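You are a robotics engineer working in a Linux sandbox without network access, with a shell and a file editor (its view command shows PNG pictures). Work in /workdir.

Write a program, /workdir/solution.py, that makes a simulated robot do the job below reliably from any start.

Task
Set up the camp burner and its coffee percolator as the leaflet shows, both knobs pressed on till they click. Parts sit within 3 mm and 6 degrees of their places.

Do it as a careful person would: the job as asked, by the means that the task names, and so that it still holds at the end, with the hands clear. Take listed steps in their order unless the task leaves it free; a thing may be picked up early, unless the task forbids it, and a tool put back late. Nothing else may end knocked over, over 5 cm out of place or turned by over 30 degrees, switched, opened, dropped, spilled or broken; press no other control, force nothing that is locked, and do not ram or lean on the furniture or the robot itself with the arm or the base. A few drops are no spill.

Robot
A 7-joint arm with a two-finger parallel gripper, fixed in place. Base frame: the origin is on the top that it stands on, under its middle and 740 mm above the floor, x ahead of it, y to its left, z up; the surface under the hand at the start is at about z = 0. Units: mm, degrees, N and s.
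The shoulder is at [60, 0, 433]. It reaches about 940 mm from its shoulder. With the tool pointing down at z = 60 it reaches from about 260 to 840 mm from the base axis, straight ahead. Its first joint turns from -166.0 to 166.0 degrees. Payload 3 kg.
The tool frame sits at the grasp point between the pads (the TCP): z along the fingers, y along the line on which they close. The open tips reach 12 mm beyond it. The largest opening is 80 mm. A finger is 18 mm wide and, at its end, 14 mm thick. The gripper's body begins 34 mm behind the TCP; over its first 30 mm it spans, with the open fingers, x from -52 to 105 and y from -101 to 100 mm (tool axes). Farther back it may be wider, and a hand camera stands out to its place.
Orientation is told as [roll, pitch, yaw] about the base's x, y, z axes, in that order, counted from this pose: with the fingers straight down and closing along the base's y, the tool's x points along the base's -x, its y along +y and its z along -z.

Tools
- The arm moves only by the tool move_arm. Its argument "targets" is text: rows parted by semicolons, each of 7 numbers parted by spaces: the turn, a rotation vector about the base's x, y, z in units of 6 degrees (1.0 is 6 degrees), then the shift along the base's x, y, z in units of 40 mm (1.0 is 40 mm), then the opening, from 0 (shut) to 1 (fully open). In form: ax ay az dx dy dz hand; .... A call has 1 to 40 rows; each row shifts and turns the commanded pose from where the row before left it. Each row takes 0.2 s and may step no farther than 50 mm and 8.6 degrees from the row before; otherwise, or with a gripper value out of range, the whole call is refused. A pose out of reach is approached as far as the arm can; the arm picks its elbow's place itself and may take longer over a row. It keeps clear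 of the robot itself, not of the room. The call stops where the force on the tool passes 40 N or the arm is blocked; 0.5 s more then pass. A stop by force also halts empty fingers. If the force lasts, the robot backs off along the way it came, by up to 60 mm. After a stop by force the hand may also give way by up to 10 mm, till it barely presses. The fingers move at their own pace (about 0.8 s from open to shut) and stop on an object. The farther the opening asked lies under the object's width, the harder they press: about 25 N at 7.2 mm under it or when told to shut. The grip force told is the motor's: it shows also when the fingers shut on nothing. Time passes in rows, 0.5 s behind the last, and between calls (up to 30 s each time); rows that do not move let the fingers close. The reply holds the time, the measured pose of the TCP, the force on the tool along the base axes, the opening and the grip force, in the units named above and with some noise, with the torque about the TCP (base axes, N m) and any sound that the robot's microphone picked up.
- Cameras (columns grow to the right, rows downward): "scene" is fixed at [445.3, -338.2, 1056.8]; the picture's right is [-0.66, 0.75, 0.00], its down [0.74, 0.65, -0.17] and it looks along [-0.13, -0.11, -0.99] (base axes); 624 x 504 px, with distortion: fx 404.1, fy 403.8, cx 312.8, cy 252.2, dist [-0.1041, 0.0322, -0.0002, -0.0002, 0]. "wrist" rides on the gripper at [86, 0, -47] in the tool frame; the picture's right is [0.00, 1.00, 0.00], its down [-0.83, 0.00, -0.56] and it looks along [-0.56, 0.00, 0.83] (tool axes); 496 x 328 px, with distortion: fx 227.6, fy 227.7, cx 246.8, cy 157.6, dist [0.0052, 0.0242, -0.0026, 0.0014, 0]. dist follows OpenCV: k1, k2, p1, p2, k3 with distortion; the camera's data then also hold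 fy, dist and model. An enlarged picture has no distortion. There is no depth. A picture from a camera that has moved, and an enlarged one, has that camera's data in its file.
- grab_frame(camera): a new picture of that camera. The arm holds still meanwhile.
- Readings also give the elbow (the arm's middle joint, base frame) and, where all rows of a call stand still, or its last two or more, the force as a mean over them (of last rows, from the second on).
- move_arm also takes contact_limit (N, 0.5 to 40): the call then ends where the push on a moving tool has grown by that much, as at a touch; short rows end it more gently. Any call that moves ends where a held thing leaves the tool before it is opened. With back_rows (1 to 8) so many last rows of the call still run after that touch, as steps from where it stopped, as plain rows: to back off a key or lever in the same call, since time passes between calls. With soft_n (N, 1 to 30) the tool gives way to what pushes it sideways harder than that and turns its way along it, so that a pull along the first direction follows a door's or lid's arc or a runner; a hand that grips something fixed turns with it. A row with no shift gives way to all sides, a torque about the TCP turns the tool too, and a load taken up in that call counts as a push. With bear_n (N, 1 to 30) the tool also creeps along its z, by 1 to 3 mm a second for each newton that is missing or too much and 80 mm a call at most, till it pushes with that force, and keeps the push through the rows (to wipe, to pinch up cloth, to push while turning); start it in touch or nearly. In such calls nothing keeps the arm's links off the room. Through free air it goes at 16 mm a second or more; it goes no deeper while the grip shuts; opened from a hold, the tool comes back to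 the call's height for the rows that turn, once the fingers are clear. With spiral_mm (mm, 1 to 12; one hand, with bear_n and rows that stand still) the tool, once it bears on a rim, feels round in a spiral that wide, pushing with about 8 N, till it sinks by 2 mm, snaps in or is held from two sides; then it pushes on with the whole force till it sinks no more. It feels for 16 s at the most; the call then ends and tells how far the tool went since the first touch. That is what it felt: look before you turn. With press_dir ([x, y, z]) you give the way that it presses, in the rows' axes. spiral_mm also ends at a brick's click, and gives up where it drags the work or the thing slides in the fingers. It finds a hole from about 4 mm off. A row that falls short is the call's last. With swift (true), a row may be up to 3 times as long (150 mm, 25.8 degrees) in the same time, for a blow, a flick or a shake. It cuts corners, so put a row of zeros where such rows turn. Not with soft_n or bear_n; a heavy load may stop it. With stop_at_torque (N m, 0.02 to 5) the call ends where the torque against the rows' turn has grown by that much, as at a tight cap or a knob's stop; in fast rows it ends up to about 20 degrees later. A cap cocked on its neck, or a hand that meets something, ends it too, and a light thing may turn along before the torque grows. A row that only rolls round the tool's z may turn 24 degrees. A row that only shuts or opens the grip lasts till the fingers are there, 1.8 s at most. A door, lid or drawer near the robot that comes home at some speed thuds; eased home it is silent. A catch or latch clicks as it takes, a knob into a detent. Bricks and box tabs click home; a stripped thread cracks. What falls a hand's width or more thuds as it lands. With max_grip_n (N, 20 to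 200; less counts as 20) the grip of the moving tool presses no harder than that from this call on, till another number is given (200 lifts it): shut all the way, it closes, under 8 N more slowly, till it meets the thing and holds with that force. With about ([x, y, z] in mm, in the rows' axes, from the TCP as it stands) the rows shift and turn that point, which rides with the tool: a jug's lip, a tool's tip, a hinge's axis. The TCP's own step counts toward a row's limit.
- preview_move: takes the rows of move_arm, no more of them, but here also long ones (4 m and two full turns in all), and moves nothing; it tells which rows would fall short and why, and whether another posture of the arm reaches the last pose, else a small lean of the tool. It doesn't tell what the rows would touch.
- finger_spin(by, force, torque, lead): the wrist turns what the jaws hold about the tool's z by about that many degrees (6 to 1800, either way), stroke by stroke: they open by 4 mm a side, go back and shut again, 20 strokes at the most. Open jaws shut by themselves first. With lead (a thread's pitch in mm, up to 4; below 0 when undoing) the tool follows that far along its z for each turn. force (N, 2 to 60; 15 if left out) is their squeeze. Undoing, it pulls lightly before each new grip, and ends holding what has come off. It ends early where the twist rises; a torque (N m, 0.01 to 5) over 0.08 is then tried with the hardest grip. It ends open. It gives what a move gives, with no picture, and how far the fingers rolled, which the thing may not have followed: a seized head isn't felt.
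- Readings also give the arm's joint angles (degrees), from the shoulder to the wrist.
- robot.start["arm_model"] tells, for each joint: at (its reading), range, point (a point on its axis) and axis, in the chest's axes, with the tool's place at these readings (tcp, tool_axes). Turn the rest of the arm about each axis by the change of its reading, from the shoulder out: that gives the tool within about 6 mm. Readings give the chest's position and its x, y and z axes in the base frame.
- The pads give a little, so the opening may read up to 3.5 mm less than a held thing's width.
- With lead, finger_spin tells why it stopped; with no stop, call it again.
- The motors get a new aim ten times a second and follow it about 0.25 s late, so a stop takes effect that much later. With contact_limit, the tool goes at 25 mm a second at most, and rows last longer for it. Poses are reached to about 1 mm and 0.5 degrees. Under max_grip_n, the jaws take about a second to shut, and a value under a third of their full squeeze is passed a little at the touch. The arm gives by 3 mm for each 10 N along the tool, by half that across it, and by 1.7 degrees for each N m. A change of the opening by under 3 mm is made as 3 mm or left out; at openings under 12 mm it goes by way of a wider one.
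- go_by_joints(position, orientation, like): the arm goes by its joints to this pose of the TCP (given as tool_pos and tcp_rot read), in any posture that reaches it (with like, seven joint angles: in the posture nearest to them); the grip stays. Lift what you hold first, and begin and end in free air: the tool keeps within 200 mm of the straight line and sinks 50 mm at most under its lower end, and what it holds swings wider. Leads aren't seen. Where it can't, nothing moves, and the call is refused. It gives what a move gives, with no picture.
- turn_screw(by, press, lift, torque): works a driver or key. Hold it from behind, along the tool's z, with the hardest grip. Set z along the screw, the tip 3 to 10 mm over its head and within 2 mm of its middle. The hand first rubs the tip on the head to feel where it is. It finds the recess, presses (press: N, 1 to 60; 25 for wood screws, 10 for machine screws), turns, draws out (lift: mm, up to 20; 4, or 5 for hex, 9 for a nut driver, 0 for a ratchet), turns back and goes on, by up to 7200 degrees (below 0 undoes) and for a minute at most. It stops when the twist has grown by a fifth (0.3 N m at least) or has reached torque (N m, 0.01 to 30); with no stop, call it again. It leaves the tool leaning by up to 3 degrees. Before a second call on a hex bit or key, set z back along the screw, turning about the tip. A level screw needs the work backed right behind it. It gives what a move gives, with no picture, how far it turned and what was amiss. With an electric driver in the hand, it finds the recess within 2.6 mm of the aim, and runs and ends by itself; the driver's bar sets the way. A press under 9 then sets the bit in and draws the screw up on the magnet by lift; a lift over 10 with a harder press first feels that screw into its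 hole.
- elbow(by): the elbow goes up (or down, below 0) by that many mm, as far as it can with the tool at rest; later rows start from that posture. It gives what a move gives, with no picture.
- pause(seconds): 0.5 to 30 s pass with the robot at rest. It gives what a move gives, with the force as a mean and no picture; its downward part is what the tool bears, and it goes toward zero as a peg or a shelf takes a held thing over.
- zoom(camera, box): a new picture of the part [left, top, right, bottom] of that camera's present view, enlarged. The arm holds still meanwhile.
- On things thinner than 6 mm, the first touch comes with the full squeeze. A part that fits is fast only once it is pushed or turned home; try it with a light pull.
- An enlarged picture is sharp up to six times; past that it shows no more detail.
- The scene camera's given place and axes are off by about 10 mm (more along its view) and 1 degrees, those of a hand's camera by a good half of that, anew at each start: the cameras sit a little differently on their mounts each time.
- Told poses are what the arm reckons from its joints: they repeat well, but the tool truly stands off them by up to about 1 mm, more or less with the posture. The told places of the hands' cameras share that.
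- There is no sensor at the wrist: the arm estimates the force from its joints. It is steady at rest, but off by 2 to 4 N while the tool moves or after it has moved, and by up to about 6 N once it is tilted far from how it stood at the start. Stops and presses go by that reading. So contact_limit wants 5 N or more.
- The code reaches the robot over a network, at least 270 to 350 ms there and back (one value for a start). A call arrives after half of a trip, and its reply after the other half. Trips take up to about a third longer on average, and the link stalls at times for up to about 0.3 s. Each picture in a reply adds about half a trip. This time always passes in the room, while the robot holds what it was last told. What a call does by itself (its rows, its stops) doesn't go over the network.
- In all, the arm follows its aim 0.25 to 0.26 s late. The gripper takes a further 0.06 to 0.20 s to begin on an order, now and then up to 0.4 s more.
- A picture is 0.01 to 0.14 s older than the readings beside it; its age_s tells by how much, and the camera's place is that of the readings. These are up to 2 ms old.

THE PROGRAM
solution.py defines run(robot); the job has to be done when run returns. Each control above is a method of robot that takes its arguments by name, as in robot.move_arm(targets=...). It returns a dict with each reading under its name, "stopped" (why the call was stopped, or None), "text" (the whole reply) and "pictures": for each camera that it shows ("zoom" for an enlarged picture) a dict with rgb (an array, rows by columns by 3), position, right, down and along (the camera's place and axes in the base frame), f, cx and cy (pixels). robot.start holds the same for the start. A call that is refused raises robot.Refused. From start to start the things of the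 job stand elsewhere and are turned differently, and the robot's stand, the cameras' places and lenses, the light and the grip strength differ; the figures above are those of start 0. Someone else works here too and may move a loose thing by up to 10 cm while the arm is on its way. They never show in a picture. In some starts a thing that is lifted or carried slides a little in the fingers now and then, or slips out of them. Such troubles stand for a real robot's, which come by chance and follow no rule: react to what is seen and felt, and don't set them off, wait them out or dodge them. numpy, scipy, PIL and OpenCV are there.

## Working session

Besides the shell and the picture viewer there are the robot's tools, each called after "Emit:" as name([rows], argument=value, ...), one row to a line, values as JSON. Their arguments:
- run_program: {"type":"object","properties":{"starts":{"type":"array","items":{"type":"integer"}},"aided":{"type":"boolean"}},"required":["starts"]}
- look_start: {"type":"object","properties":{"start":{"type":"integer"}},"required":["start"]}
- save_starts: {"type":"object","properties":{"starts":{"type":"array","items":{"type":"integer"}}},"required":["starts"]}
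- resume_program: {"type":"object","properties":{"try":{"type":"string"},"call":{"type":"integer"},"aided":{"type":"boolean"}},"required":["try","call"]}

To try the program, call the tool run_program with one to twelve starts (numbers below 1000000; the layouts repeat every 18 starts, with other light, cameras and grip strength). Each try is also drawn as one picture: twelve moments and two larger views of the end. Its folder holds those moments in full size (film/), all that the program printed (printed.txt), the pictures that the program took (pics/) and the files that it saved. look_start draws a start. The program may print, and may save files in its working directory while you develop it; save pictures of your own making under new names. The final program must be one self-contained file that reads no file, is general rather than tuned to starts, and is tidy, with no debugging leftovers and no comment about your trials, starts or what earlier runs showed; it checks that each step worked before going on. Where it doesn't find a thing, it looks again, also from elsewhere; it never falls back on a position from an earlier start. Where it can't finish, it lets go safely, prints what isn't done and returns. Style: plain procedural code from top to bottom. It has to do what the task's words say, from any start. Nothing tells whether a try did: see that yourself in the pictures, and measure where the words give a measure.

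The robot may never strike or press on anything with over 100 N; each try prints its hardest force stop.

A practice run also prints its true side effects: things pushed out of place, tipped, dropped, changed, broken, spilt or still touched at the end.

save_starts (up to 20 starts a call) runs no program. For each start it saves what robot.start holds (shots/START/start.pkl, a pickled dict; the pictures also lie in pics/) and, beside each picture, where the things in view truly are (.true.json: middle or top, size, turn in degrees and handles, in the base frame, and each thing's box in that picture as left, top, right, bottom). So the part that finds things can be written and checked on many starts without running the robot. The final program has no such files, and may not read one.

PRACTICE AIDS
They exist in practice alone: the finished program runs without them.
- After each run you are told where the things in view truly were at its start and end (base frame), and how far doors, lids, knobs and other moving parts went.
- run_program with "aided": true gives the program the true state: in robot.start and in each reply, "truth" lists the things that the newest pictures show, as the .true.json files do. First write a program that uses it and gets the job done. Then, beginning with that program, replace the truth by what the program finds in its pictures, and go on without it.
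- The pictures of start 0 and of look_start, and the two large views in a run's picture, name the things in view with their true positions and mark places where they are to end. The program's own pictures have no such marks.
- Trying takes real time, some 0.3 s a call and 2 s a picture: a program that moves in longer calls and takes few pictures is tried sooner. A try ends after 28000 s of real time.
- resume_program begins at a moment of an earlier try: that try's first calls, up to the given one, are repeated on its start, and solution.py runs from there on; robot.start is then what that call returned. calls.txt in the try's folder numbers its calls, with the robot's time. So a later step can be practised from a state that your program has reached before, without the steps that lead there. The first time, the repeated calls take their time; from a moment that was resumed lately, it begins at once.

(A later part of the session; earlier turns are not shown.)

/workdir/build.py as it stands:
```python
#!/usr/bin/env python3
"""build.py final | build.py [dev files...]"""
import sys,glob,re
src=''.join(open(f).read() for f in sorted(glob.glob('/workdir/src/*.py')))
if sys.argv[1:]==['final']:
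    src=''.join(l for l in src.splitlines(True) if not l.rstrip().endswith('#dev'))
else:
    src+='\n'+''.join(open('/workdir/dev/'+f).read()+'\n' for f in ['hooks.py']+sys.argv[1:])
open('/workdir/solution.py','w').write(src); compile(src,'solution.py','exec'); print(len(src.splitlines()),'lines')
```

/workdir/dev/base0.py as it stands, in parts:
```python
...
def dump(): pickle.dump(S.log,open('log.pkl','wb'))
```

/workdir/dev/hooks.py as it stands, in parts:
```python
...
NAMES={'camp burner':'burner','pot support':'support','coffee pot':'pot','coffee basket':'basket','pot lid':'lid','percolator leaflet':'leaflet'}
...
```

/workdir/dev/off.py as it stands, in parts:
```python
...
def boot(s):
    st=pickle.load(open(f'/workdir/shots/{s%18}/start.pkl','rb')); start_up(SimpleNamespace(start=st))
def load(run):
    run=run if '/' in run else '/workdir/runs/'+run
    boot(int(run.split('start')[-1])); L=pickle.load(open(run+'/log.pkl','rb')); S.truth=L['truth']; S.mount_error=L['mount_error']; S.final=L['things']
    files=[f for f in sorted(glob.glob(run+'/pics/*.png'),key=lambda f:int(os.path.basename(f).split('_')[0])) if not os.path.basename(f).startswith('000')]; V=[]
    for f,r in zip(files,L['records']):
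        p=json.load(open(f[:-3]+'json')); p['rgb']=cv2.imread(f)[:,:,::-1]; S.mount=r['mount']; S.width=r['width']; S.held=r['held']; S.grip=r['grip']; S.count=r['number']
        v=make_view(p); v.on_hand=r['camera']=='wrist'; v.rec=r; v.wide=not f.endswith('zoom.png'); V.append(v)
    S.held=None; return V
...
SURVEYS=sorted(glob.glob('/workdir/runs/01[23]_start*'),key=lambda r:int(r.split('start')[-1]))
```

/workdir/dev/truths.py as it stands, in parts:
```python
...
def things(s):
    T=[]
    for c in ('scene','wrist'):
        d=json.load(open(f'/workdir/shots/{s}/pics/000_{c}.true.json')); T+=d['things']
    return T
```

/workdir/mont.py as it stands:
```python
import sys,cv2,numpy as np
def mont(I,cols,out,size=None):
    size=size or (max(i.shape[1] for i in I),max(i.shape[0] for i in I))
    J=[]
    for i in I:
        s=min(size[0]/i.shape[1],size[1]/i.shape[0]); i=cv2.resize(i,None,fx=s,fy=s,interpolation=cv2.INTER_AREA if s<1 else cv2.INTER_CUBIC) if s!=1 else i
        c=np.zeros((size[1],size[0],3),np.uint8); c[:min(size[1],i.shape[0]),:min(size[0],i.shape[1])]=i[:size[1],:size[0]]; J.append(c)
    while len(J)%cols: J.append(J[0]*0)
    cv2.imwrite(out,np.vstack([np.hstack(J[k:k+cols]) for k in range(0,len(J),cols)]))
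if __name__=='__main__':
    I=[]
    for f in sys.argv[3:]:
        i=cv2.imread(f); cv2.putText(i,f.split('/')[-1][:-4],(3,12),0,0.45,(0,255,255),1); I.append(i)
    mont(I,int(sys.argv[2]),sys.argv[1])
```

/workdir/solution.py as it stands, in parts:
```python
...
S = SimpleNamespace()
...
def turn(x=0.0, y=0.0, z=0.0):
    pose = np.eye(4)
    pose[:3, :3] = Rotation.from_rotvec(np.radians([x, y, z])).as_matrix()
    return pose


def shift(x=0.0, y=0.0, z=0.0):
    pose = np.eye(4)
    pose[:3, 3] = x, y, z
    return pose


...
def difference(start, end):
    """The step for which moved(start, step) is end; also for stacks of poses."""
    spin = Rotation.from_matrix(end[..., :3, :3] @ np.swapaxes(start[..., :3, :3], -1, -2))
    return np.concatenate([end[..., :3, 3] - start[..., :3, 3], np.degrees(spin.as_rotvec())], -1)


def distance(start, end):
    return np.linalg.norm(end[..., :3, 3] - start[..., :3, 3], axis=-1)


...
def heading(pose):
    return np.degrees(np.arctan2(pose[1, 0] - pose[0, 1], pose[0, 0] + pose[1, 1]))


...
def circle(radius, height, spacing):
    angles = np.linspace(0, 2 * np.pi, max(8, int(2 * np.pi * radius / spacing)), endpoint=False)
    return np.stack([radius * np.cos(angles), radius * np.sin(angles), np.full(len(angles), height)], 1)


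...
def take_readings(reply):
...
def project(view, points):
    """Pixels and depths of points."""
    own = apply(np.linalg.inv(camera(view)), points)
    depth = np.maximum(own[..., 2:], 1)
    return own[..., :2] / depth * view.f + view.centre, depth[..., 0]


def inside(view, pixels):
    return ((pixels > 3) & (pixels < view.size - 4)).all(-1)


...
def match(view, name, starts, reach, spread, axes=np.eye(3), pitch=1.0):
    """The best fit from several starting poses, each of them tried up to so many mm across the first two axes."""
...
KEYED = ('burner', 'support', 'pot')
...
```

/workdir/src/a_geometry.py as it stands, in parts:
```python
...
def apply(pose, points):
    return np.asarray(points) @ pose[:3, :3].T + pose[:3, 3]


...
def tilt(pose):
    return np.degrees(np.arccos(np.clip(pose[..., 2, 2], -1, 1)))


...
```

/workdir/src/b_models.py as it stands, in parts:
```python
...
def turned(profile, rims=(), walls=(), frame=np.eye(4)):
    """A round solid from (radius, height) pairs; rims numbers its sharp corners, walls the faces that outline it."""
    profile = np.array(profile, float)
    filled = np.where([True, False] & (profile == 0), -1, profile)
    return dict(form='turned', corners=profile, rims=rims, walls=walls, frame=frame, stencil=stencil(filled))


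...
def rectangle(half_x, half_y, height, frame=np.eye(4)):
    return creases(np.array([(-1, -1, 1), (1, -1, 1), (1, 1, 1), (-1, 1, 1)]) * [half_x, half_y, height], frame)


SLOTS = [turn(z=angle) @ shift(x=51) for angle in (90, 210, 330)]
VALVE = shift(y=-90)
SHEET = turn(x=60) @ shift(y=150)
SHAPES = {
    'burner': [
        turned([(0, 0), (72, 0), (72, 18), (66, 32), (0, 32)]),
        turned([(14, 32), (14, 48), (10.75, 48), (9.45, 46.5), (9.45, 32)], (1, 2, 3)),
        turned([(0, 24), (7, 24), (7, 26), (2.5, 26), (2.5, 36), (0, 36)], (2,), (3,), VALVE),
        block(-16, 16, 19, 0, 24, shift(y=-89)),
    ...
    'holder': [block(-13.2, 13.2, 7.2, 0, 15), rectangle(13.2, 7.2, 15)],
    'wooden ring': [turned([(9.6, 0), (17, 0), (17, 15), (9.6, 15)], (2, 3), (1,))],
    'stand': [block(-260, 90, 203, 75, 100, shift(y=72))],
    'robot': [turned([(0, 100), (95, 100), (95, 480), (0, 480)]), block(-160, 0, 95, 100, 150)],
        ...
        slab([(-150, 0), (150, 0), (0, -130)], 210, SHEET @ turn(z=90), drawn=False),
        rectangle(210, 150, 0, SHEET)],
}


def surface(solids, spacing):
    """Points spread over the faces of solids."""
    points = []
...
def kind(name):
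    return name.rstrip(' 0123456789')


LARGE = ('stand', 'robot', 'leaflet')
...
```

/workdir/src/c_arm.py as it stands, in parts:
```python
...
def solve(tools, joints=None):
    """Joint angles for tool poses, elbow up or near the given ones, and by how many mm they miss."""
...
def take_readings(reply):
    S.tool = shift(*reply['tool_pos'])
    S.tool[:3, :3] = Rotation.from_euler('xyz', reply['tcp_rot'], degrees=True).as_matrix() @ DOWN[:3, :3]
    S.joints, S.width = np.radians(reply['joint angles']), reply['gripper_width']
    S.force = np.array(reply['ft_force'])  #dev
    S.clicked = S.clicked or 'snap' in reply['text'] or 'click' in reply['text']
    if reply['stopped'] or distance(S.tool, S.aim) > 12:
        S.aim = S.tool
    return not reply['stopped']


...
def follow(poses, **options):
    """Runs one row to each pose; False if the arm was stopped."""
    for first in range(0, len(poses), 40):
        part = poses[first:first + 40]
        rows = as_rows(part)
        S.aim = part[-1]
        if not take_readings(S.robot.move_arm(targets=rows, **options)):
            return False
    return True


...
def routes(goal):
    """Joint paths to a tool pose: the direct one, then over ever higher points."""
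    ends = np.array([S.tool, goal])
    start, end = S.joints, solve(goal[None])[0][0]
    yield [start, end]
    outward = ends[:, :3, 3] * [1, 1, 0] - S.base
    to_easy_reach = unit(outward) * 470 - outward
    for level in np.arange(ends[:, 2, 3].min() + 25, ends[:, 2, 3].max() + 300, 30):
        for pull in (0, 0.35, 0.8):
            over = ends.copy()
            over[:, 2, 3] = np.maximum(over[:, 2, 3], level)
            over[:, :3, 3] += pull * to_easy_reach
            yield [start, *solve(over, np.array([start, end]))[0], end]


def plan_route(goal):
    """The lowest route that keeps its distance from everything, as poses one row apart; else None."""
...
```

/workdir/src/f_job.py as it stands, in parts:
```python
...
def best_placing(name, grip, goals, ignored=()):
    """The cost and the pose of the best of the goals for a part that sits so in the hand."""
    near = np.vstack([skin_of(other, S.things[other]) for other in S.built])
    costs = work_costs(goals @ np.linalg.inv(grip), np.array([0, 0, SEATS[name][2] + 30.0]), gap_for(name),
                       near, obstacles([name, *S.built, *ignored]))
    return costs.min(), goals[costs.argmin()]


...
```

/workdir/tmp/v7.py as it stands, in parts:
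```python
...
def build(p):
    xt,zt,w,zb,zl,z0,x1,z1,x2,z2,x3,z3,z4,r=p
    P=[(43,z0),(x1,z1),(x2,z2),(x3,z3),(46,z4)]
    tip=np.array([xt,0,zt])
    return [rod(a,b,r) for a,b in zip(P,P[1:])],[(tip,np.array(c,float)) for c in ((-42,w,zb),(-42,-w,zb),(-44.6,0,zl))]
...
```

```bash
cd /workdir && cut -c1-190 runs/017_start39/log.txt | sed -n 150,200p; ls runs/017_start39/pics | grep png | sed -n 55,70p | tr '\n' ' '; python3 mont.py tmp/m.png 3 $(ls runs/017_start39/pics/*.png | sed -n '59,64p')
```

```text
 338.7  504 p65   < move_arm [65.6, -496.5, 89.9] [0.2, 1.0, 0.8]  stopped in row 2: the force on the tool changed by as much as was asked; the commanded pose now lies on the r
 338.7  504 p65 sunk [ 0.2  0.1 19.2  0.2 -0.3  0.1] [0.2 1.  0.8] 3.7 False
 340.9  509 p65 put down support 1 [ 178. -638.    8.]
 340.9  510 p65 travel [ 178. -629.   80.] 62
 353.4  537 p65 travel [ 178. -629.   80.] 16
 355.9  541 p65   < move_arm [180.3, -643.7, 230.7] [0.2, 0.1, -0.7]  heard: thud
 358.6  544 p65 travel [ 183. -611.  438.] 13
 362.1  547 p67 look support 1 0.60 err [ 4.4 -3.9  0. ] tilt 0/0 yaw -3
 362.1  548 p68 look support 1 0.60 err [ 4.5 -2.8 -0. ] tilt 0/0 yaw 177
 362.1  549 p68 hold support 1 cost 6.2 (30, 0, 0) of 1
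 362.1  549 p68 travel [ 182. -657.   88.] 33
 371.8  556 p69 look support 1 0.42 err [ 5.2  0.6 -0. ] tilt 0/0 yaw -4
 376.0  559 p69 travel [ 178. -305.  333.] 26
 382.1  566 p70  zoom for support 1 0.43
 382.1  568 p71  zoom for support 1 0.42
 382.1  571 p72  zoom for support 1 0.42
 382.1  574 p73 travel [ 125. -716.  333.] 25
 394.9  582 p74  zoom for support 1 0.53
 394.9  586 p75   seen support 1 0.33 err [-10.1  -8.9   1. ] tilt 0/58 yaw -5 WRONG
 394.9  586 p75  zoom for support 1 0.51
 394.9  589 p76  zoom for support 1 0.43
 394.9  591 p77   seen support 1 0.27 err [  31.7 -257.4    1. ] tilt 0/58 yaw 20 WRONG
 394.9  591 p77   seen support 1 0.33 err [  35.  -229.8    1. ] tilt 0/58 yaw 97 WRONG
 394.9  591 p77 travel [ 155. -520.  333.] 14
 406.6  598 p78  zoom for support 1 0.53
 406.6  601 p79  zoom for support 1 0.42
 406.6  602 p80  zoom for support 1 0.39
 406.6  604 p81 travel [ 287. -219.  333.] 21
 418.0  612 p82  zoom for support 1 0.53
 418.0  615 p83   seen support 1 0.60 err [-17.2 241.7 -65. ] tilt 0/10 yaw -82 WRONG
 418.0  615 p83 travel [  86. -283.  251.] 16
 426.8  621 p85 look support 1 0.01 err [-23.4 241.1 -65. ] tilt 0/10 yaw -89 WRONG
 426.8  624 p85  zoom for support 1 0.62
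 426.8  628 p86   seen support 1 0.46 err [ 73. 347. -65.] tilt 0/10 yaw -139 WRONG
 426.8  628 p86   seen support 1 0.43 err [-27.1 292.6 -65. ] tilt 0/10 yaw -98 WRONG
 426.8  628 p86  zoom for support 1 0.60
 426.8  632 p87   seen support 1 0.40 err [-29.9 227.2 -65. ] tilt 0/10 yaw -99 WRONG
 426.8  632 p87   seen support 1 0.39 err [-27.5 280.9 -65. ] tilt 0/10 yaw -98 WRONG
 426.8  632 p87  zoom for support 1 0.58
 426.8  636 p88   seen support 1 0.43 err [-27.3 287.9 -65. ] tilt 0/10 yaw -98 WRONG
 426.8  636 p88   seen support 1 0.44 err [-25.9 320.2 -65. ] tilt 0/10 yaw -98 WRONG
 426.8  636 p88 travel [ 203. -285.  333.] 12
 440.6  643 p89  zoom for support 1 0.61
 440.6  646 p90   seen support 1 0.64 err [ 4.  17.5  0. ] tilt 0/0 yaw 180 WRONG
 440.6  647 p90 travel [ 225. -635.  251.] 23
 450.1  653 p92 look support 1 0.13 err [ 0.7 16.5  0. ] tilt 0/0 yaw 173 WRONG
 450.1  656 p92  zoom for support 1 0.60
 450.1  660 p93  zoom for support 1 0.57
 450.1  663 p94   seen support 1 0.61 err [ 4.5 -2.3 -0. ] tilt 0/0 yaw 176
 450.1  663 p94 travel [ 225. -654.  251.] 5
 459.8  668 p96 look support 1 0.52 err [ 4.8 -6.  -0. ] tilt 1/0 yaw -3
133_zoom.png 134_zoom.png 137_wrist.png 138_zoom.png 141_wrist.png 142_zoom.png 145_zoom.png 155_zoom.png 161_zoom.png 168_zoom.png 175_zoom.png 181_zoom.png 188_zoom.png 201_wrist.png 202_zoom.png 203_zoom.png 
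```

View /workdir/tmp/m.png

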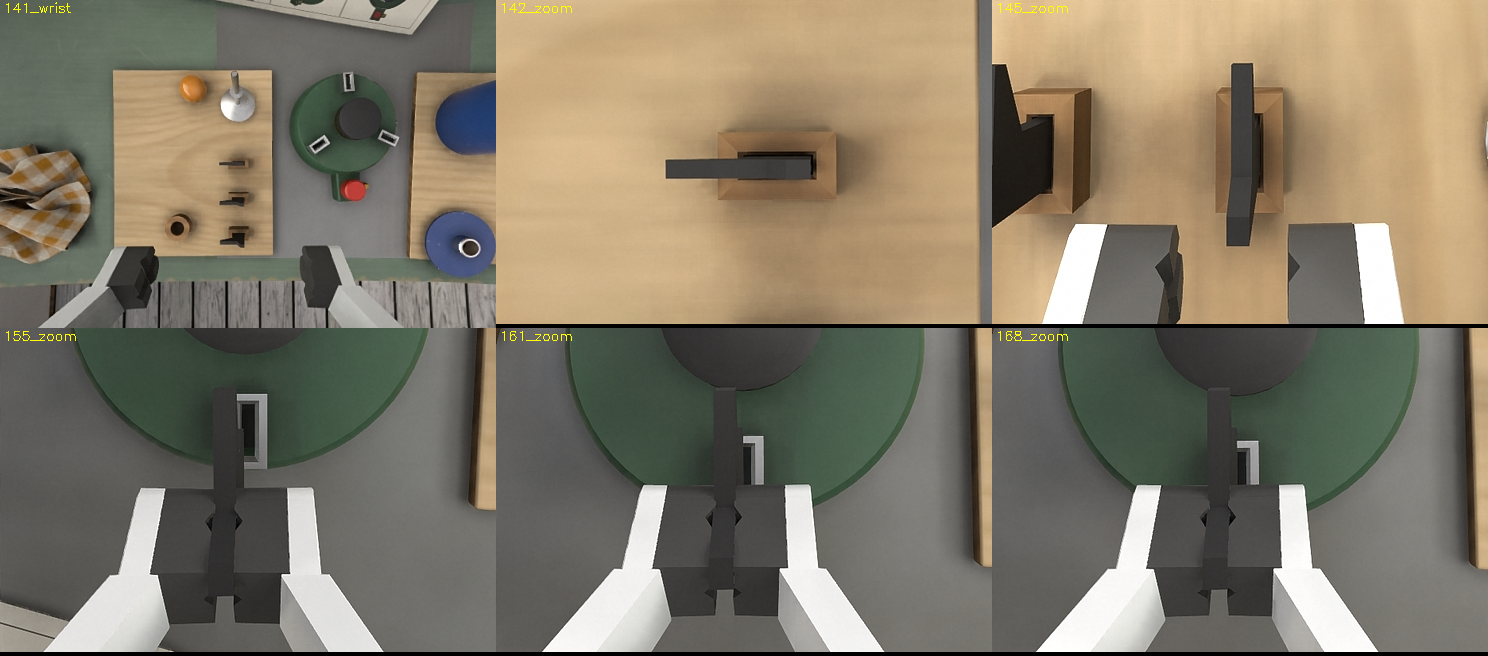

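```bash
cd /workdir && cat > tmp/v1.py <<'E'
exec(open('/workdir/dev/off.py').read())
L=pickle.load(open('runs/017_start39/log.pkl','rb'))
for r in L['records']:
    if r['held']:
        P=r['tool']@r['grip']
        T=[t for t in r['truth'] if NAMES.get(t['name'],t['name'])==kind(r['held'])]
        if not T: print(r['number'],r['held'],'none'); continue
        c=apply(P,({'pot':10.6,'support':-7.5}.get(kind(r['held']),0),0,T[0]['size'][2]/2)); t=min(T,key=lambda t:np.linalg.norm(c-t['centre']))
        print(r['number'],r['held'],(c-t['centre']).round(1),'tilt %.1f/%d'%(tilt(P),t['tilt']))
E
python3 tmp/v1.py; grep -n "" runs/017_start39/calls.txt | sed -n '192,200p' | cut -c1-400; cat tmp/r1.py
```

```text
32 gas knob [-1.2  0.2  0.1] tilt 0.1/0
40 burner head [-0.5  0.9 -0.3] tilt 0.1/1
46 burner cap [-0.2  0.4  1.3] tilt 0.3/0
60 support 1 [-0.9 -0.   0.4] tilt 0.3/1
61 support 1 [-2.4 -0.3  5.3] tilt 0.1/10
62 support 1 [-3.   0.4  5.8] tilt 0.1/9
63 support 1 [-2.8  0.5  5.5] tilt 0.3/10
64 support 1 [-3.1  0.5  4.9] tilt 0.3/9
65 support 1 [-2.7  0.4  4.5] tilt 0.1/10
153 support 1 [14.1  1.7  0.5] tilt 0.3/58
154 support 1 [13.7  1.5 -0.3] tilt 0.4/59
155 support 1 [13.7  1.7 -0. ] tilt 0.5/59
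156 support 1 [14.   1.6 -0.1] tilt 0.2/60
157 support 1 [17.6  2.  -0.2] tilt 0.1/60
158 support 1 [17.9  2.  -0.4] tilt 0.1/60
192:192 418.3 s grab_frame
193:193 420.9 s zoom
194:194 426.8 s move_arm
195:195 427.1 s grab_frame
196:196 427.5 s zoom
197:197 430.8 s zoom
198:198 433.2 s zoom
199:199 435.2 s zoom
200:200 440.6 s move_arm
exec(open('/workdir/dev/off.py').read())
V=load('017_start38'); v=[v for v in V if v.number==27][0]; r=v.rec
S.things=dict(r['things']); print({n:p[:3,3].round() for n,p in S.things.items()})
S.held='gas knob'; S.grip=r['grip']; S.width=27
start=shift(z=35)@S.things['gas knob']@np.linalg.inv(S.grip); S.tool=S.aim=start; S.joints=solve(start[None])[0][0]
P=np.array(plan_route(r['tool']))
for T in P:
    rooms={n:hand_room(T[None],27,skin_of(n,p))[0] for n,p in S.things.items() if n!='gas knob'}; n=min(rooms,key=rooms.get)
    print(T[:3,3].round(),T[:3,2].round(2),n,rooms[n].round(),floor_room(T[None]).round())
```

```bash
cd /workdir && python3 - <<'E'
import json,glob,numpy as np
for s in range(18):
    T={}
    sup=[]
    for f in glob.glob(f'shots/{s}/pics/*.true.json'):
        d=json.load(open(f)); d=d if isinstance(d,list) else d.get('things',d)
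        for t in d:
            if t['name']=='pot support':
                if not any(np.linalg.norm(np.subtract(t['centre'],u['centre']))<5 for u in sup): sup.append(t)
            else: T[t['name']]=t
    b=T['camp burner']; a=np.radians(T['percolator leaflet']['yaw'] if 'percolator leaflet' in T else b['yaw']); R=np.array([[np.cos(a),np.sin(a)],[-np.sin(a),np.cos(a)]])
    print(s,'burner yaw',b['yaw'],'leaf',T.get('percolator leaflet',{}).get('yaw'),'board',T.get('burner board',{}).get('yaw'),[((R@(np.array(t['centre'][:2])-b['centre'][:2])).round().tolist(),t['yaw']) for t in sup], (R@(np.array(T['burner head']['centre'][:2])-b['centre'][:2])).round() if 'burner head' in T else None)
E
```

```text
0 burner yaw 84.0 leaf 88.0 board None [([-161.0, -97.0], 90.0), ([-162.0, -47.0], 90.0), ([-164.0, 3.0], 90.0)] [-323.   73.]
1 burner yaw 41.0 leaf None board 45.0 [([-153.0, -71.0], 45.0), ([-157.0, -20.0], 45.0), ([-160.0, 29.0], 45.0)] [-131. -118.]
2 burner yaw 4.0 leaf -1.0 board 0.0 [([-177.0, -120.0], 0.0), ([-178.0, -70.0], 0.0), ([-179.0, -20.0], 0.0)] [-260.   76.]
3 burner yaw 95.0 leaf 80.0 board 90.0 [([-130.0, -161.0], 90.0), ([-139.0, -112.0], 90.0), ([-147.0, -63.0], 90.0)] [-207. -166.]
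4 burner yaw 131.0 leaf 122.0 board 130.0 [([-167.0, -150.0], 130.0), ([-174.0, -101.0], 130.0), ([-181.0, -52.0], 130.0)] [-334.  -58.]
5 burner yaw 84.0 leaf None board None [([-153.0, -123.0], 90.0), ([-158.0, -73.0], 90.0), ([-163.0, -23.0], 90.0)] [-251. -166.]
6 burner yaw 0.0 leaf None board 0.0 [([-154.0, -117.0], 0.0), ([-154.0, -67.0], 0.0), ([-154.0, -17.0], 0.0)] [-231. -107.]
7 burner yaw 133.0 leaf None board None [([-183.0, -110.0], 135.0), ([-184.0, -59.0], 135.0), ([-185.0, -9.0], 135.0)] [-336.   15.]
8 burner yaw 90.0 leaf 89.0 board 87.0 [([-164.0, -133.0], 87.0), ([-163.0, -83.0], 87.0), ([-160.0, -33.0], 87.0)] [ -95. -147.]
9 burner yaw 88.0 leaf 87.0 board 90.0 [([-163.0, -130.0], 90.0), ([-166.0, -80.0], 90.0), ([-169.0, -30.0], 90.0)] [-243.   63.]
10 burner yaw 91.0 leaf 103.0 board 87.0 [([-190.0, -91.0], 87.0), ([-176.0, -42.0], 87.0), ([-163.0, 6.0], 87.0)] [-268.  -94.]
11 burner yaw 93.0 leaf 90.0 board None [([-159.0, -105.0], 98.0), ([-165.0, -55.0], 98.0), ([-172.0, -5.0], 98.0)] [-159.   76.]
12 burner yaw -50.0 leaf -34.0 board -47.0 [([-178.0, -54.0], -47.0), ([-167.0, -5.0], -47.0), ([-156.0, 43.0], -47.0)] [-147.  124.]
13 burner yaw -179.0 leaf 3.0 board None [([-207.0, -148.0], -8.0), ([-197.0, -100.0], -8.0), ([-188.0, -50.0], -8.0)] [-311. -120.]
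14 burner yaw 6.0 leaf 3.0 board -3.0 [([-183.0, -88.0], -3.0), ([-177.0, -38.0], -3.0)] [-259.  -70.]
15 burner yaw 130.0 leaf 130.0 board None [([-164.0, -157.0], 131.0), ([-165.0, -107.0], 131.0), ([-166.0, -56.0], 131.0)] [-285. -170.]
16 burner yaw 90.0 leaf None board None [([-174.0, -138.0], 89.0), ([-173.0, -88.0], 89.0), ([-172.0, -38.0], 89.0)] [-156.   27.]
17 burner yaw -57.0 leaf None board -45.0 [([-144.0, -112.0], -45.0), ([-155.0, -62.0], -45.0), ([-165.0, -13.0], -45.0)] [-222. -118.]
```

```bash
cd /workdir && awk '$2>=337 && $2<=360' runs/017_start39/calls.txt; ls runs/017_start39; cat dev/x1.py; python3 - <<'E'
import json
d=json.load(open('/workdir/runs/017_start39/pics/'+sorted(__import__('os').listdir('/workdir/runs/017_start39/pics'))[0])); print(d)
E
```

```text
160 337.5 s move_arm
161 338.7 s move_arm
162 340.9 s move_arm
163 350.8 s move_arm
164 353.4 s move_arm
165 354.7 s move_arm
166 355.9 s move_arm
167 358.6 s move_arm
calls.txt
film
film.png
log.pkl
log.txt
pics
printed.txt
solution.py
def run(robot):
    robot=Spy(robot)
    st=robot.start
    S.robot=robot; S.aim=shift(z=-1e4); S.opening=63.; S.clicked=False
    take_readings(st); note(st['tool_pos'],st['tcp_rot'],st['joint angles'])
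    P=shift(177,63,8)
    for pitch in (30,38,46):
        H=holds('burner cap',pitch)
        for i in (22,23,0,1,2,3,10,12,14):
            for h in (35,0):
                g=P@shift(z=h)@H[i]
                r=robot.preview_move(targets=as_rows([g]))
                note(pitch,i,h,r['text'][:330].replace('\n',' '))
{'position': [388.0, -1079.6, 783.3], 'right': [0.9489, 0.3157, 0.0], 'down': [0.2366, -0.7111, -0.6621], 'along': [-0.209, 0.6283, -0.7494], 'f': 491.4, 'cx': 312.8, 'cy': 252.2, 'fy': 491.1, 'dist': [-0.1041, 0.0322, -0.0002, -0.0002, 0], 'model': 'radial', 'age_s': 0.04}
```

```bash
cd /workdir && cat > dev/hooks.py <<'E'

import pickle,time as _time,base64,zlib
np.set_printoptions(suppress=True,linewidth=200)
S.held=None; S.built=[]; S.count=0; S.calls=0; S.truth={}; S.now=0; S.records=[]; S.states={}; S.logfile=None; S.t0=_time.time()
NAMES={'camp burner':'burner','pot support':'support','coffee pot':'pot','coffee basket':'basket','pot lid':'lid','percolator leaflet':'leaflet'}
def note(*a):
    if S.logfile: print('%6.1f %4.0f c%d p%d'%(S.now,_time.time()-S.t0,S.calls,S.count),*a,file=S.logfile,flush=True)
def true_pose(t):
    n=NAMES.get(t['name'],t['name']); h=t['size'][2]
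    T=shift(*t['centre'])@turn(z=t['yaw'])@shift(z=-h/2)
    return T@{'burner':shift(y=18),'pot':shift(x=-10.6),'support':shift(x=7.5),'leaflet':shift(y=-96)}.get(n,np.eye(4))
def learn(truth):
    S.fresh=truth or []
    for t in truth or []:
        n=NAMES.get(t['name'],t['name'])
        if n=='support':
            old=[k for k in S.truth if kind(k)==n and np.linalg.norm(np.subtract(S.truth[k]['centre'],t['centre']))<15]
            n=old[0] if old else 'support %d'%(1+sum(kind(k)==n for k in S.truth))
        if t.get('size'):
            if n in S.truth and kind(n)!=kind(S.held or '') and kind(n) not in map(kind,S.built[-1:]) and np.linalg.norm(np.subtract(S.truth[n]['centre'],t['centre']))>5: note('  TRUTH MOVED',n,S.truth[n]['centre'],'->',t['centre'],'tilt',t['tilt'])
            S.truth[n]=t
def error(name,pose):
    if name=='rack': name='support'
    T=[t for t in getattr(S,'fresh',[]) if NAMES.get(t['name'],t['name'])==kind(name)] or [t for k,t in S.truth.items() if kind(k)==kind(name)]
    if not T: return 'at %s tilt %.0f'%(pose[:3,3].round(),tilt(pose))
    c=apply(pose,({'pot':10.6,'support':-7.5,'burner':0}.get(kind(name),0),-18 if name=='burner' else 0,T[0]['size'][2]/2)); t=min(T,key=lambda t:np.linalg.norm(c-t['centre']))
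    return 'err %s tilt %.0f/%d%s%s'%((c-t['centre']).round(1),tilt(pose),t['tilt'],' yaw %.0f'%((heading(pose)-t['yaw']+180)%360-180) if kind(name) in KEYED else '',' WRONG' if np.linalg.norm(c-t['centre'])>8 else '')
SKIP=('robot','records','states','logfile','t0')
def state(): return pickle.dumps({k:v for k,v in vars(S).items() if k not in SKIP})
class Spy:
    def __init__(s,robot):
        s.r=robot; s.start=robot.start; s.Refused=robot.Refused; learn(robot.start.get('truth')); S.logfile=open('log.txt','w')
    def __getattr__(s,name):
        def call(**k):
            S.states[S.calls]=state()
            r=getattr(s.r,name)(**k); S.now=r.get('time',S.now); S.calls+=1
            if r.get('pictures'):
                S.count+=1; learn(r.get('truth'))
                S.records.append(dict(number=S.count,camera=k.get('camera'),truth=r.get('truth'),width=S.width,held=S.held,grip=S.grip,things=dict(S.things),built=list(S.built),mount=S.mount,mount_error=S.mount_error,tool=S.tool))
            if 'tool_pos' in r:
                text=r['text'].split(']]')[-1].replace('\n',' ').strip()
                text=text.replace('the force on the tool changed by as much as was asked; the commanded pose now lies on the','touch').replace('stopped in row','row')
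                if text and not r.get('pictures'): note('  <',name,r['tool_pos'],r['ft_force'],r['gripper_width'],text[:text.find('touch')+5] if 'touch' in text else text[:300])
            return r
        return call
def save(): pickle.dump(dict(records=S.records,states=S.states,truth=S.truth,things=S.things,mount_error=S.mount_error),open('log.pkl','wb'))
def finish():
    S.robot.grab_frame(camera='scene'); note('END')
def restore(robot,blob):
    vars(S).update(pickle.loads(zlib.decompress(base64.b64decode(blob)))); S.robot=Spy(robot); S.robot.start=dict(robot.start,pictures={'wrist':dict(rgb=np.zeros((328,496,3)),f=227.6,cx=246.8,cy=157.6)})
    if 'tool_pos' in robot.start: take_readings(robot.start)
def guarded(f):
    def g(robot):
        try: f(robot)
        except BaseException:
            import traceback; note(traceback.format_exc()); raise
        finally: save()
    return g
run=guarded(run)
E
cat > resume.py <<'E'
#!/usr/bin/env python3
"""resume.py RUN CALL 'code' : builds solution.py that restores the state saved before call CALL+1 and runs code"""
import sys,pickle,zlib,base64,os
run,call,code=sys.argv[1],int(sys.argv[2]),sys.argv[3]
L=pickle.load(open(f'/workdir/runs/{run}/log.pkl','rb'))
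blob=base64.b64encode(zlib.compress(L['states'][call])).decode()
open('/workdir/dev/resumed.py','w').write('@guarded\ndef run(robot):\n    restore(robot,%r)\n'%blob+''.join('    '+l+'\n' for l in code.splitlines())+'    finish()\n')
os.system('/workdir/build.py resumed.py')
E
chmod +x resume.py
cat > tmp/w1.py <<'E'
exec(open('/workdir/dev/off.py').read())
V=load('017_start39'); r=[v for v in V if v.number==65][0].rec
S.things=dict(r['things']); S.held='support 1'; S.grip=r['grip']; S.opening=0.; S.built=['burner','gas knob','burner head','burner cap']; S.aim=shift(z=-1e4)
L=pickle.load(open('runs/017_start39/log.pkl','rb')); L['states']={162:state()}; pickle.dump(L,open('runs/017_start39/log.pkl','wb'))
E
python3 tmp/w1.py && ./resume.py 017_start39 162 "name=S.held
goal = best_placing(name, S.grip, S.things[name][None])[1]
tool = shift(z=35)@goal @ np.linalg.inv(S.grip)
note('now',np.degrees(S.joints).round(),'goal',np.degrees(solve(tool[None])[0]).round(), tool[:3,3])
P=plan_route(tool)
for k in range(0,len(P),8):
    follow(P[k:k+8]); note(k,np.degrees(S.joints).round(),difference(S.tool,P[k:k+8][-1]).round(1),S.tool[:3,3].round())"
```

```text
1513 lines
```

Emit:
resume_program(try="017_start39", call=162, aided=true)

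```text
start 39: the program crashed; ended at 358 s after 8 calls; force stops 0; side effects: pc support2 is still touched; picture: runs/018_start39/film.png
truly, at the start (base frame, mm): camp burner middle [142.0, -489.0, 24.0], turned 95.0 degrees; burner head middle [269.0, -722.0, 23.0], turned 90.0 degrees; burner cap middle [139.0, -809.0, 16.0], turned 72.0 degrees; pot support middle [278.0, -645.0, 35.0], turned 90.0 degrees; pot support middle [228.0, -645.0, 35.0], turned 90.0 degrees; pot support middle [178.0, -645.0, 35.0], turned 90.0 degrees; coffee pot middle [116.0, -297.0, 68.0], turned 118.0 degrees; pump stem middle [93.0, -638.0, 68.0], turned 90.0 degrees; coffee basket middle [187.0, -163.0, 27.0], turned 88.0 degrees; spreader plate middle [283.0, -199.0, 14.0], turned 88.0 degrees; pot lid middle [292.0, -329.0, 19.0], turned 124.0 degrees; gas knob middle [228.0, -806.0, 16.0], turned 59.0 degrees; lid knob middle [73.0, -701.0, 21.0], turned 134.0 degrees; burner board middle [178.0, -703.0, 12.0], turned 90.0 degrees; coffee pot board middle [188.0, -255.0, 4.0], turned 88.0 degrees
truly, at the end (base frame, mm): camp burner middle [143.0, -489.0, 24.0], turned 95.0 degrees; burner cap middle [124.0, -491.0, 63.0], turned -73.0 degrees; pot support middle [278.0, -644.0, 35.0], turned 90.0 degrees; pot support middle [228.0, -645.0, 35.0], turned 90.0 degrees; pot support middle [181.0, -661.0, 224.0], turned 86.0 degrees; pump stem middle [93.0, -638.0, 68.0], turned 90.0 degrees; coffee basket middle [187.0, -163.0, 27.0], turned 88.0 degrees; spreader plate middle [283.0, -199.0, 14.0], turned 88.0 degrees; pot lid middle [292.0, -329.0, 19.0], turned 124.0 degrees; gas knob middle [214.0, -483.0, 34.0], turned -26.0 degrees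; lid knob middle [74.0, -701.0, 21.0], turned 134.0 degrees; burner board middle [179.0, -702.0, 12.0], turned 90.0 degrees; percolator leaflet middle [-139.0, -576.0, 133.0], turned 80.0 degrees; yellow cloth middle [224.0, -937.0, 19.0], its own corners [[229.0, -946.0, 1.0], [218.0, -851.0, 6.0], [203.0, -856.0, 23.0], [298.0, -1011.0, 1.0]], 29% lying open
Traceback (most recent call last):
  File "solution.py", line 1495, in g
    try: f(robot)
         ~^^^^^^^
  File "solution.py", line 1511, in run
    follow(P[k:k+8]); note(k,np.degrees(S.joints).round(),difference(S.tool,P[k:k+8][-1]).round(1),S.tool[:3,3].round())
    ~~~~~~^^^^^^^^^^
  File "solution.py", line 426, in follow
    if not take_readings(S.robot.move_arm(targets=rows, **options)):
                         ~~~~~~~~~~~~~~~~^^^^^^^^^^^^^^^^^^^^^^^^^
  File "solution.py", line 1477, in call
    r=getattr(s.r,name)(**k); S.now=r.get('time',S.now); S.calls+=1
Refused: row 1 steps farther than a row can; nothing moved
```

```bash
cd /workdir; cut -c1-420 runs/018_start39/log.txt | head -20
```

```text
   0.0  359 c0 p359 now [-85.  38. -18. 121.  68.  64.  21.] goal [[ -51.   63.  -27.  118.    5.  -30. -149.]] [ 177.90482676 -629.39658866   79.71465494]
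 344.8  367 c1 p359 0 [-81.  23. -22. 127.  58.  64.  22.] [ 0.1 -0.4  0.2  0.4 -0.1  0. ] [  60. -498.  215.]
 347.1  372 c2 p359 8 [-76.  25. -21. 128.  46.  42. -17.] [-0.5  0.   0.4  0.4 -0.1 -0.3] [  31. -512.  176.]
 349.5  378 c3 p359 16 [-74.  26. -18. 130.  34.  21. -53.] [-0.4 -0.3  0.   0.2  0.2 -0. ] [  19. -546.  171.]
 351.9  383 c4 p359 24 [-71.  29. -18. 131.  13.   1. -80.] [ 0.3 -0.3  0.2  0.2  0.3 -0.2] [  40. -591.  188.]
 354.3  388 c5 p359 32 [ -54.   35.  -32.  130.   -7.  -17. -103.] [-0.2 -0.8 -0.2  0.1 -0.1 -0.1] [  99. -627.  216.]
 356.9  394 c6 p359 40 [ -49.   39.  -31.  129.   -0.  -33. -147.] [11.6 -0.1  3.1 -2.   3.8  4.9] [ 177. -640.  243.]
 357.9  396 c7 p359 48 [ -46.   41.  -34.  129.   -2.  -33. -144.] [   3.6    4.8 -120.3    2.4    5.7    3.6] [ 180. -641.  238.]
 357.9  396 c7 p359 Traceback (most recent call last):
  File "solution.py", line 1495, in g
    try: f(robot)
         ~^^^^^^^
  File "solution.py", line 1511, in run
    follow(P[k:k+8]); note(k,np.degrees(S.joints).round(),difference(S.tool,P[k:k+8][-1]).round(1),S.tool[:3,3].round())
    ~~~~~~^^^^^^^^^^
  File "solution.py", line 426, in follow
    if not take_readings(S.robot.move_arm(targets=rows, **options)):
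                         ~~~~~~~~~~~~~~~~^^^^^^^^^^^^^^^^^^^^^^^^^
  File "solution.py", line 1477, in call
    r=getattr(s.r,name)(**k); S.now=r.get('time',S.now); S.calls+=1
```

```bash
cd /workdir && cat > tmp/w2.py <<'E'
exec(open('/workdir/dev/off.py').read())
boot(39); print(np.degrees(S.limits).round())
L=pickle.load(open('runs/018_start39/log.pkl','rb')); vars(S).update(pickle.loads(L['states'][0]))
name=S.held
goal = best_placing(name, S.grip, S.things[name][None])[1]
tool = shift(z=35)@goal @ np.linalg.inv(S.grip)
P=np.array(plan_route(tool)); q=S.joints
for k,T in enumerate(P):
    q,m=solve(T[None],q); q=q[0]
    if k%4==0 or k>42: print(k,T[:3,3].round(),T[:3,2].round(2),np.degrees(q).round(),m.round(1))
E
python3 tmp/w2.py; grep -h "hold \|travel" runs/017_start3[678]/log.txt | grep -c .
```

```text
[[-164.  164.]
 [ -99.   99.]
 [-164.  164.]
 [   6.  174.]
 [-164.  164.]
 [ -33.  179.]
 [-209.  119.]]
0 [  61. -499.  224.] [ 0.69  0.04 -0.72] [-81.  21. -21. 127.  57.  64.  24.] [0.]
4 [  62. -501.  290.] [ 0.69  0.04 -0.72] [-81.  13. -23. 127.  52.  68.  31.] [0.]
8 [  52. -499.  294.] [ 0.6   0.03 -0.8 ] [-79.  10. -23. 129.  46.  62.  21.] [0.]
12 [  37. -505.  264.] [ 0.43  0.01 -0.9 ] [-76.  12. -23. 131.  40.  50.   0.] [0.]
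16 [  24. -516.  245.] [ 0.27 -0.04 -0.96] [-74.  14. -23. 132.  34.  39. -19.] [0.]
20 [  17. -532.  234.] [ 0.12 -0.11 -0.99] [-72.  16. -23. 133.  29.  29. -37.] [0.]
24 [  17. -553.  229.] [ 0.   -0.21 -0.98] [-70.  18. -23. 134.  24.  18. -55.] [0.]
28 [  25. -575.  230.] [-0.08 -0.32 -0.94] [-67.  21. -23. 134.  18.   8. -72.] [0.]
32 [  43. -597.  234.] [-0.13 -0.44 -0.89] [-63.  24. -25. 134.  12.  -1. -88.] [0.]
36 [  71. -616.  240.] [-0.14 -0.56 -0.82] [ -59.   28.  -28.  133.    7.  -11. -104.] [0.]
40 [ 107. -632.  248.] [-0.11 -0.67 -0.74] [ -54.   32.  -30.  132.    3.  -20. -121.] [0.]
43 [ 139. -639.  254.] [-0.06 -0.74 -0.67] [ -50.   34.  -32.  131.    0.  -27. -133.] [0.]
44 [ 151. -640.  256.] [-0.04 -0.76 -0.65] [ -49.   35.  -33.  131.   -1.  -29. -138.] [0.]
45 [ 163. -641.  258.] [-0.01 -0.78 -0.62] [ -48.   36.  -33.  130.   -1.  -30. -142.] [7.6]
46 [ 175. -641.  260.] [ 0.01 -0.8  -0.6 ] [ -47.   37.  -34.  130.   -2.  -30. -147.] [22.9]
47 [ 188. -641.  262.] [ 0.04 -0.82 -0.58] [ -46.   38.  -34.  130.   -3.  -30. -151.] [38.3]
48 [ 191. -642.  248.] [ 0.04 -0.82 -0.58] [ -46.   41.  -34.  129.   -2.  -30. -152.] [44.4]
49 [ 191. -643.  227.] [ 0.03 -0.81 -0.59] [ -47.   44.  -33.  128.   -1.  -30. -151.] [46.3]
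50 [ 190. -643.  205.] [ 0.02 -0.8  -0.6 ] [ -47.   47.  -32.  126.   -1.  -30. -150.] [48.1]
51 [ 189. -642.  184.] [ 0.02 -0.79 -0.61] [ -47.   50.  -32.  125.   -0.  -30. -149.] [49.8]
52 [ 187. -641.  163.] [ 0.01 -0.78 -0.62] [ -47.   53.  -32.  123.    0.  -30. -148.] [51.3]
53 [ 185. -639.  142.] [-0.   -0.77 -0.64] [ -47.   56.  -32.  122.    0.  -30. -146.] [52.6]
54 [ 184. -638.  131.] [-0.   -0.77 -0.64] [ -47.   57.  -31.  121.    1.  -30. -146.] [53.2]
55 [ 183. -637.  121.] [-0.01 -0.76 -0.65] [ -47.   59.  -31.  121.    1.  -30. -145.] [53.8]
56 [ 182. -635.  111.] [-0.01 -0.76 -0.65] [ -47.   60.  -31.  120.    1.  -30. -144.] [54.4]
57 [ 181. -633.  100.] [-0.02 -0.75 -0.66] [ -47.   62.  -31.  119.    1.  -30. -143.] [54.9]
58 [ 179. -631.   90.] [-0.02 -0.75 -0.66] [ -47.   63.  -32.  119.    1.  -30. -142.] [55.4]
59 [ 178. -629.   80.] [-0.02 -0.74 -0.67] [ -47.   64.  -32.  118.    1.  -30. -141.] [55.8]
60 [ 178. -629.   80.] [-0.02 -0.74 -0.67] [ -47.   65.  -32.  118.    1.  -30. -141.] [55.8]
61 [ 178. -629.   80.] [-0.02 -0.74 -0.67] [ -47.   65.  -32.  118.    1.  -30. -141.] [55.8]
461
```

```bash
cd /workdir
python3 - <<'E'
import re
def sub(f,a,b,n=1):
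    s=open(f).read(); assert a in s,(f,a); open(f,'w').write(s.replace(a,b) if n==0 else s.replace(a,b,n))
B='/workdir/src/b_models.py'
sub(B,"""SHEET = turn(x=60) @ shift(y=150)
""","""SHEET = turn(x=60) @ shift(y=150)
HOLDERS = {'support 1': shift(y=50), 'support 2': shift(), 'support 3': shift(y=-50)}
RING = shift(-84.5, -41)
""")
sub(B,"""    'wooden ring': [turned([(9.6, 0), (17, 0), (17, 15), (9.6, 15)], (2, 3), (1,))],
""","")
sub(B,"""        rectangle(210, 150, 0, SHEET)],
}
""","""        rectangle(210, 150, 0, SHEET)],
}
SHAPES['rack'] = [turned([(9.6, 0), (17, 0), (17, 15), (9.6, 15)], (2, 3), (1,), RING),
                  *placed(SHAPES['holder'], HOLDERS.values())]
SHAPES['full rack'] = SHAPES['rack'] + placed(SHAPES['support'], HOLDERS.values())
""")
sub(B,"""SLOTS = [""","""def placed(solids, frames):
    return [dict(solid, frame=frame @ solid['frame']) for frame in frames for solid in solids]


SLOTS = [""")
C='/workdir/src/c_arm.py'
sub(C,"""    start, end = S.joints, solve(goal[None])[0][0]
    yield [start, end]
""","""    start, ((end,), (miss,)) = S.joints, solve(goal[None])
    if miss > 0.5:
        return
    yield [start, end]
""")
sub(C,"""        if not take_readings(S.robot.move_arm(targets=rows, **options)):
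            return False
""","""        if not take_readings(S.robot.move_arm(targets=rows, **options)) or S.aim is S.tool:
            return False
""")
sub(C,"""    if reply['stopped'] or distance(S.tool, S.aim) > 12:
""","""    if reply['stopped'] or np.abs(difference(S.tool, S.aim)).max() > 10:
""")
sub(C,"Runs one row to each pose; False if the arm was stopped.","Runs one row to each pose; False if the arm was stopped or fell short.")
E
cat > tmp/k1.py <<'E'
exec(open('/workdir/dev/off.py').read())
# ring position relative to the middle support, over the surveys
for run in SURVEYS:
    V=load(run); sup=sorted([t for k,t in S.truth.items() if kind(k)=='support'],key=lambda t:(turn(z=-t['yaw'])[:3,:3]@t['centre'])[1])
    if len(sup)!=3: print(run,len(sup)); continue
    P=true_pose(sup[1]); S.things={k:v for k,v in S.things.items() if k in LARGE}
    SHAPES['ring']=[turned([(9.6, 0), (17, 0), (17, 15), (9.6, 15)], (2, 3), (1,))]
    best=(0,)
    for v in V:
        if v.on_hand and inside(v,project(v,apply(P@RING,circle(20,15,10)))[0]).all():
            p,q,_=match(v,'ring',[P@RING],5,[9,9,.3,.1,.1,.1])
            if q*v.f/project(v,p[:3,3])[1]>best[0]: best=(q*v.f/project(v,p[:3,3])[1],q,(np.linalg.inv(P)@p)[:3,3].round(1))
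    print(run[-10:],len(V),best)
E
python3 tmp/k1.py
```

```text
012_start1 29 (np.float64(0.4263891999231389), 0.7873268723487854, array([-86.3, -40.9,   0. ]))
13_start18 31 (np.float64(2.4462227261218494), 0.8086780905723572, array([-85.2, -38.6,  -0. ]))
13_start20 29 (np.float64(0.4566538076813881), 0.8656525015830994, array([-85.5, -41.3,   0. ]))
13_start21 30 (np.float64(1.244486847661198), 0.4044172465801239, array([-84.3, -43.2,   0. ]))
13_start22 29 (np.float64(2.7234653371921267), 0.8455711007118225, array([-84., -41.,  -0.]))
13_start23 30 (np.float64(0.458079161498238), 0.8651567697525024, array([-84.6, -39.7,   0. ]))
13_start24 29 (np.float64(1.0680675129415607), 0.3541121184825897, array([-83.6, -46. ,   0. ]))
13_start25 30 (np.float64(0.3980878225101461), 0.7716895937919617, array([-84. , -39.1,  -0. ]))
13_start28 29 (np.float64(2.499330218798348), 0.7971293926239014, array([-84.6, -40. ,  -0. ]))
13_start31 27 (np.float64(0.4346383504485419), 0.8303266763687134, array([-85., -40.,   0.]))
13_start33 29 (np.float64(0.48040351793744995), 0.9476993680000305, array([-86.1, -38.6,   0. ]))
13_start34 31 (np.float64(0.4165323683968881), 0.8531309366226196, array([-86.7, -40.5,  -0. ]))
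13_start35 29 (np.float64(0.9177087126059013), 0.2905295789241791, array([-86.5, -45.7,   0. ]))
```

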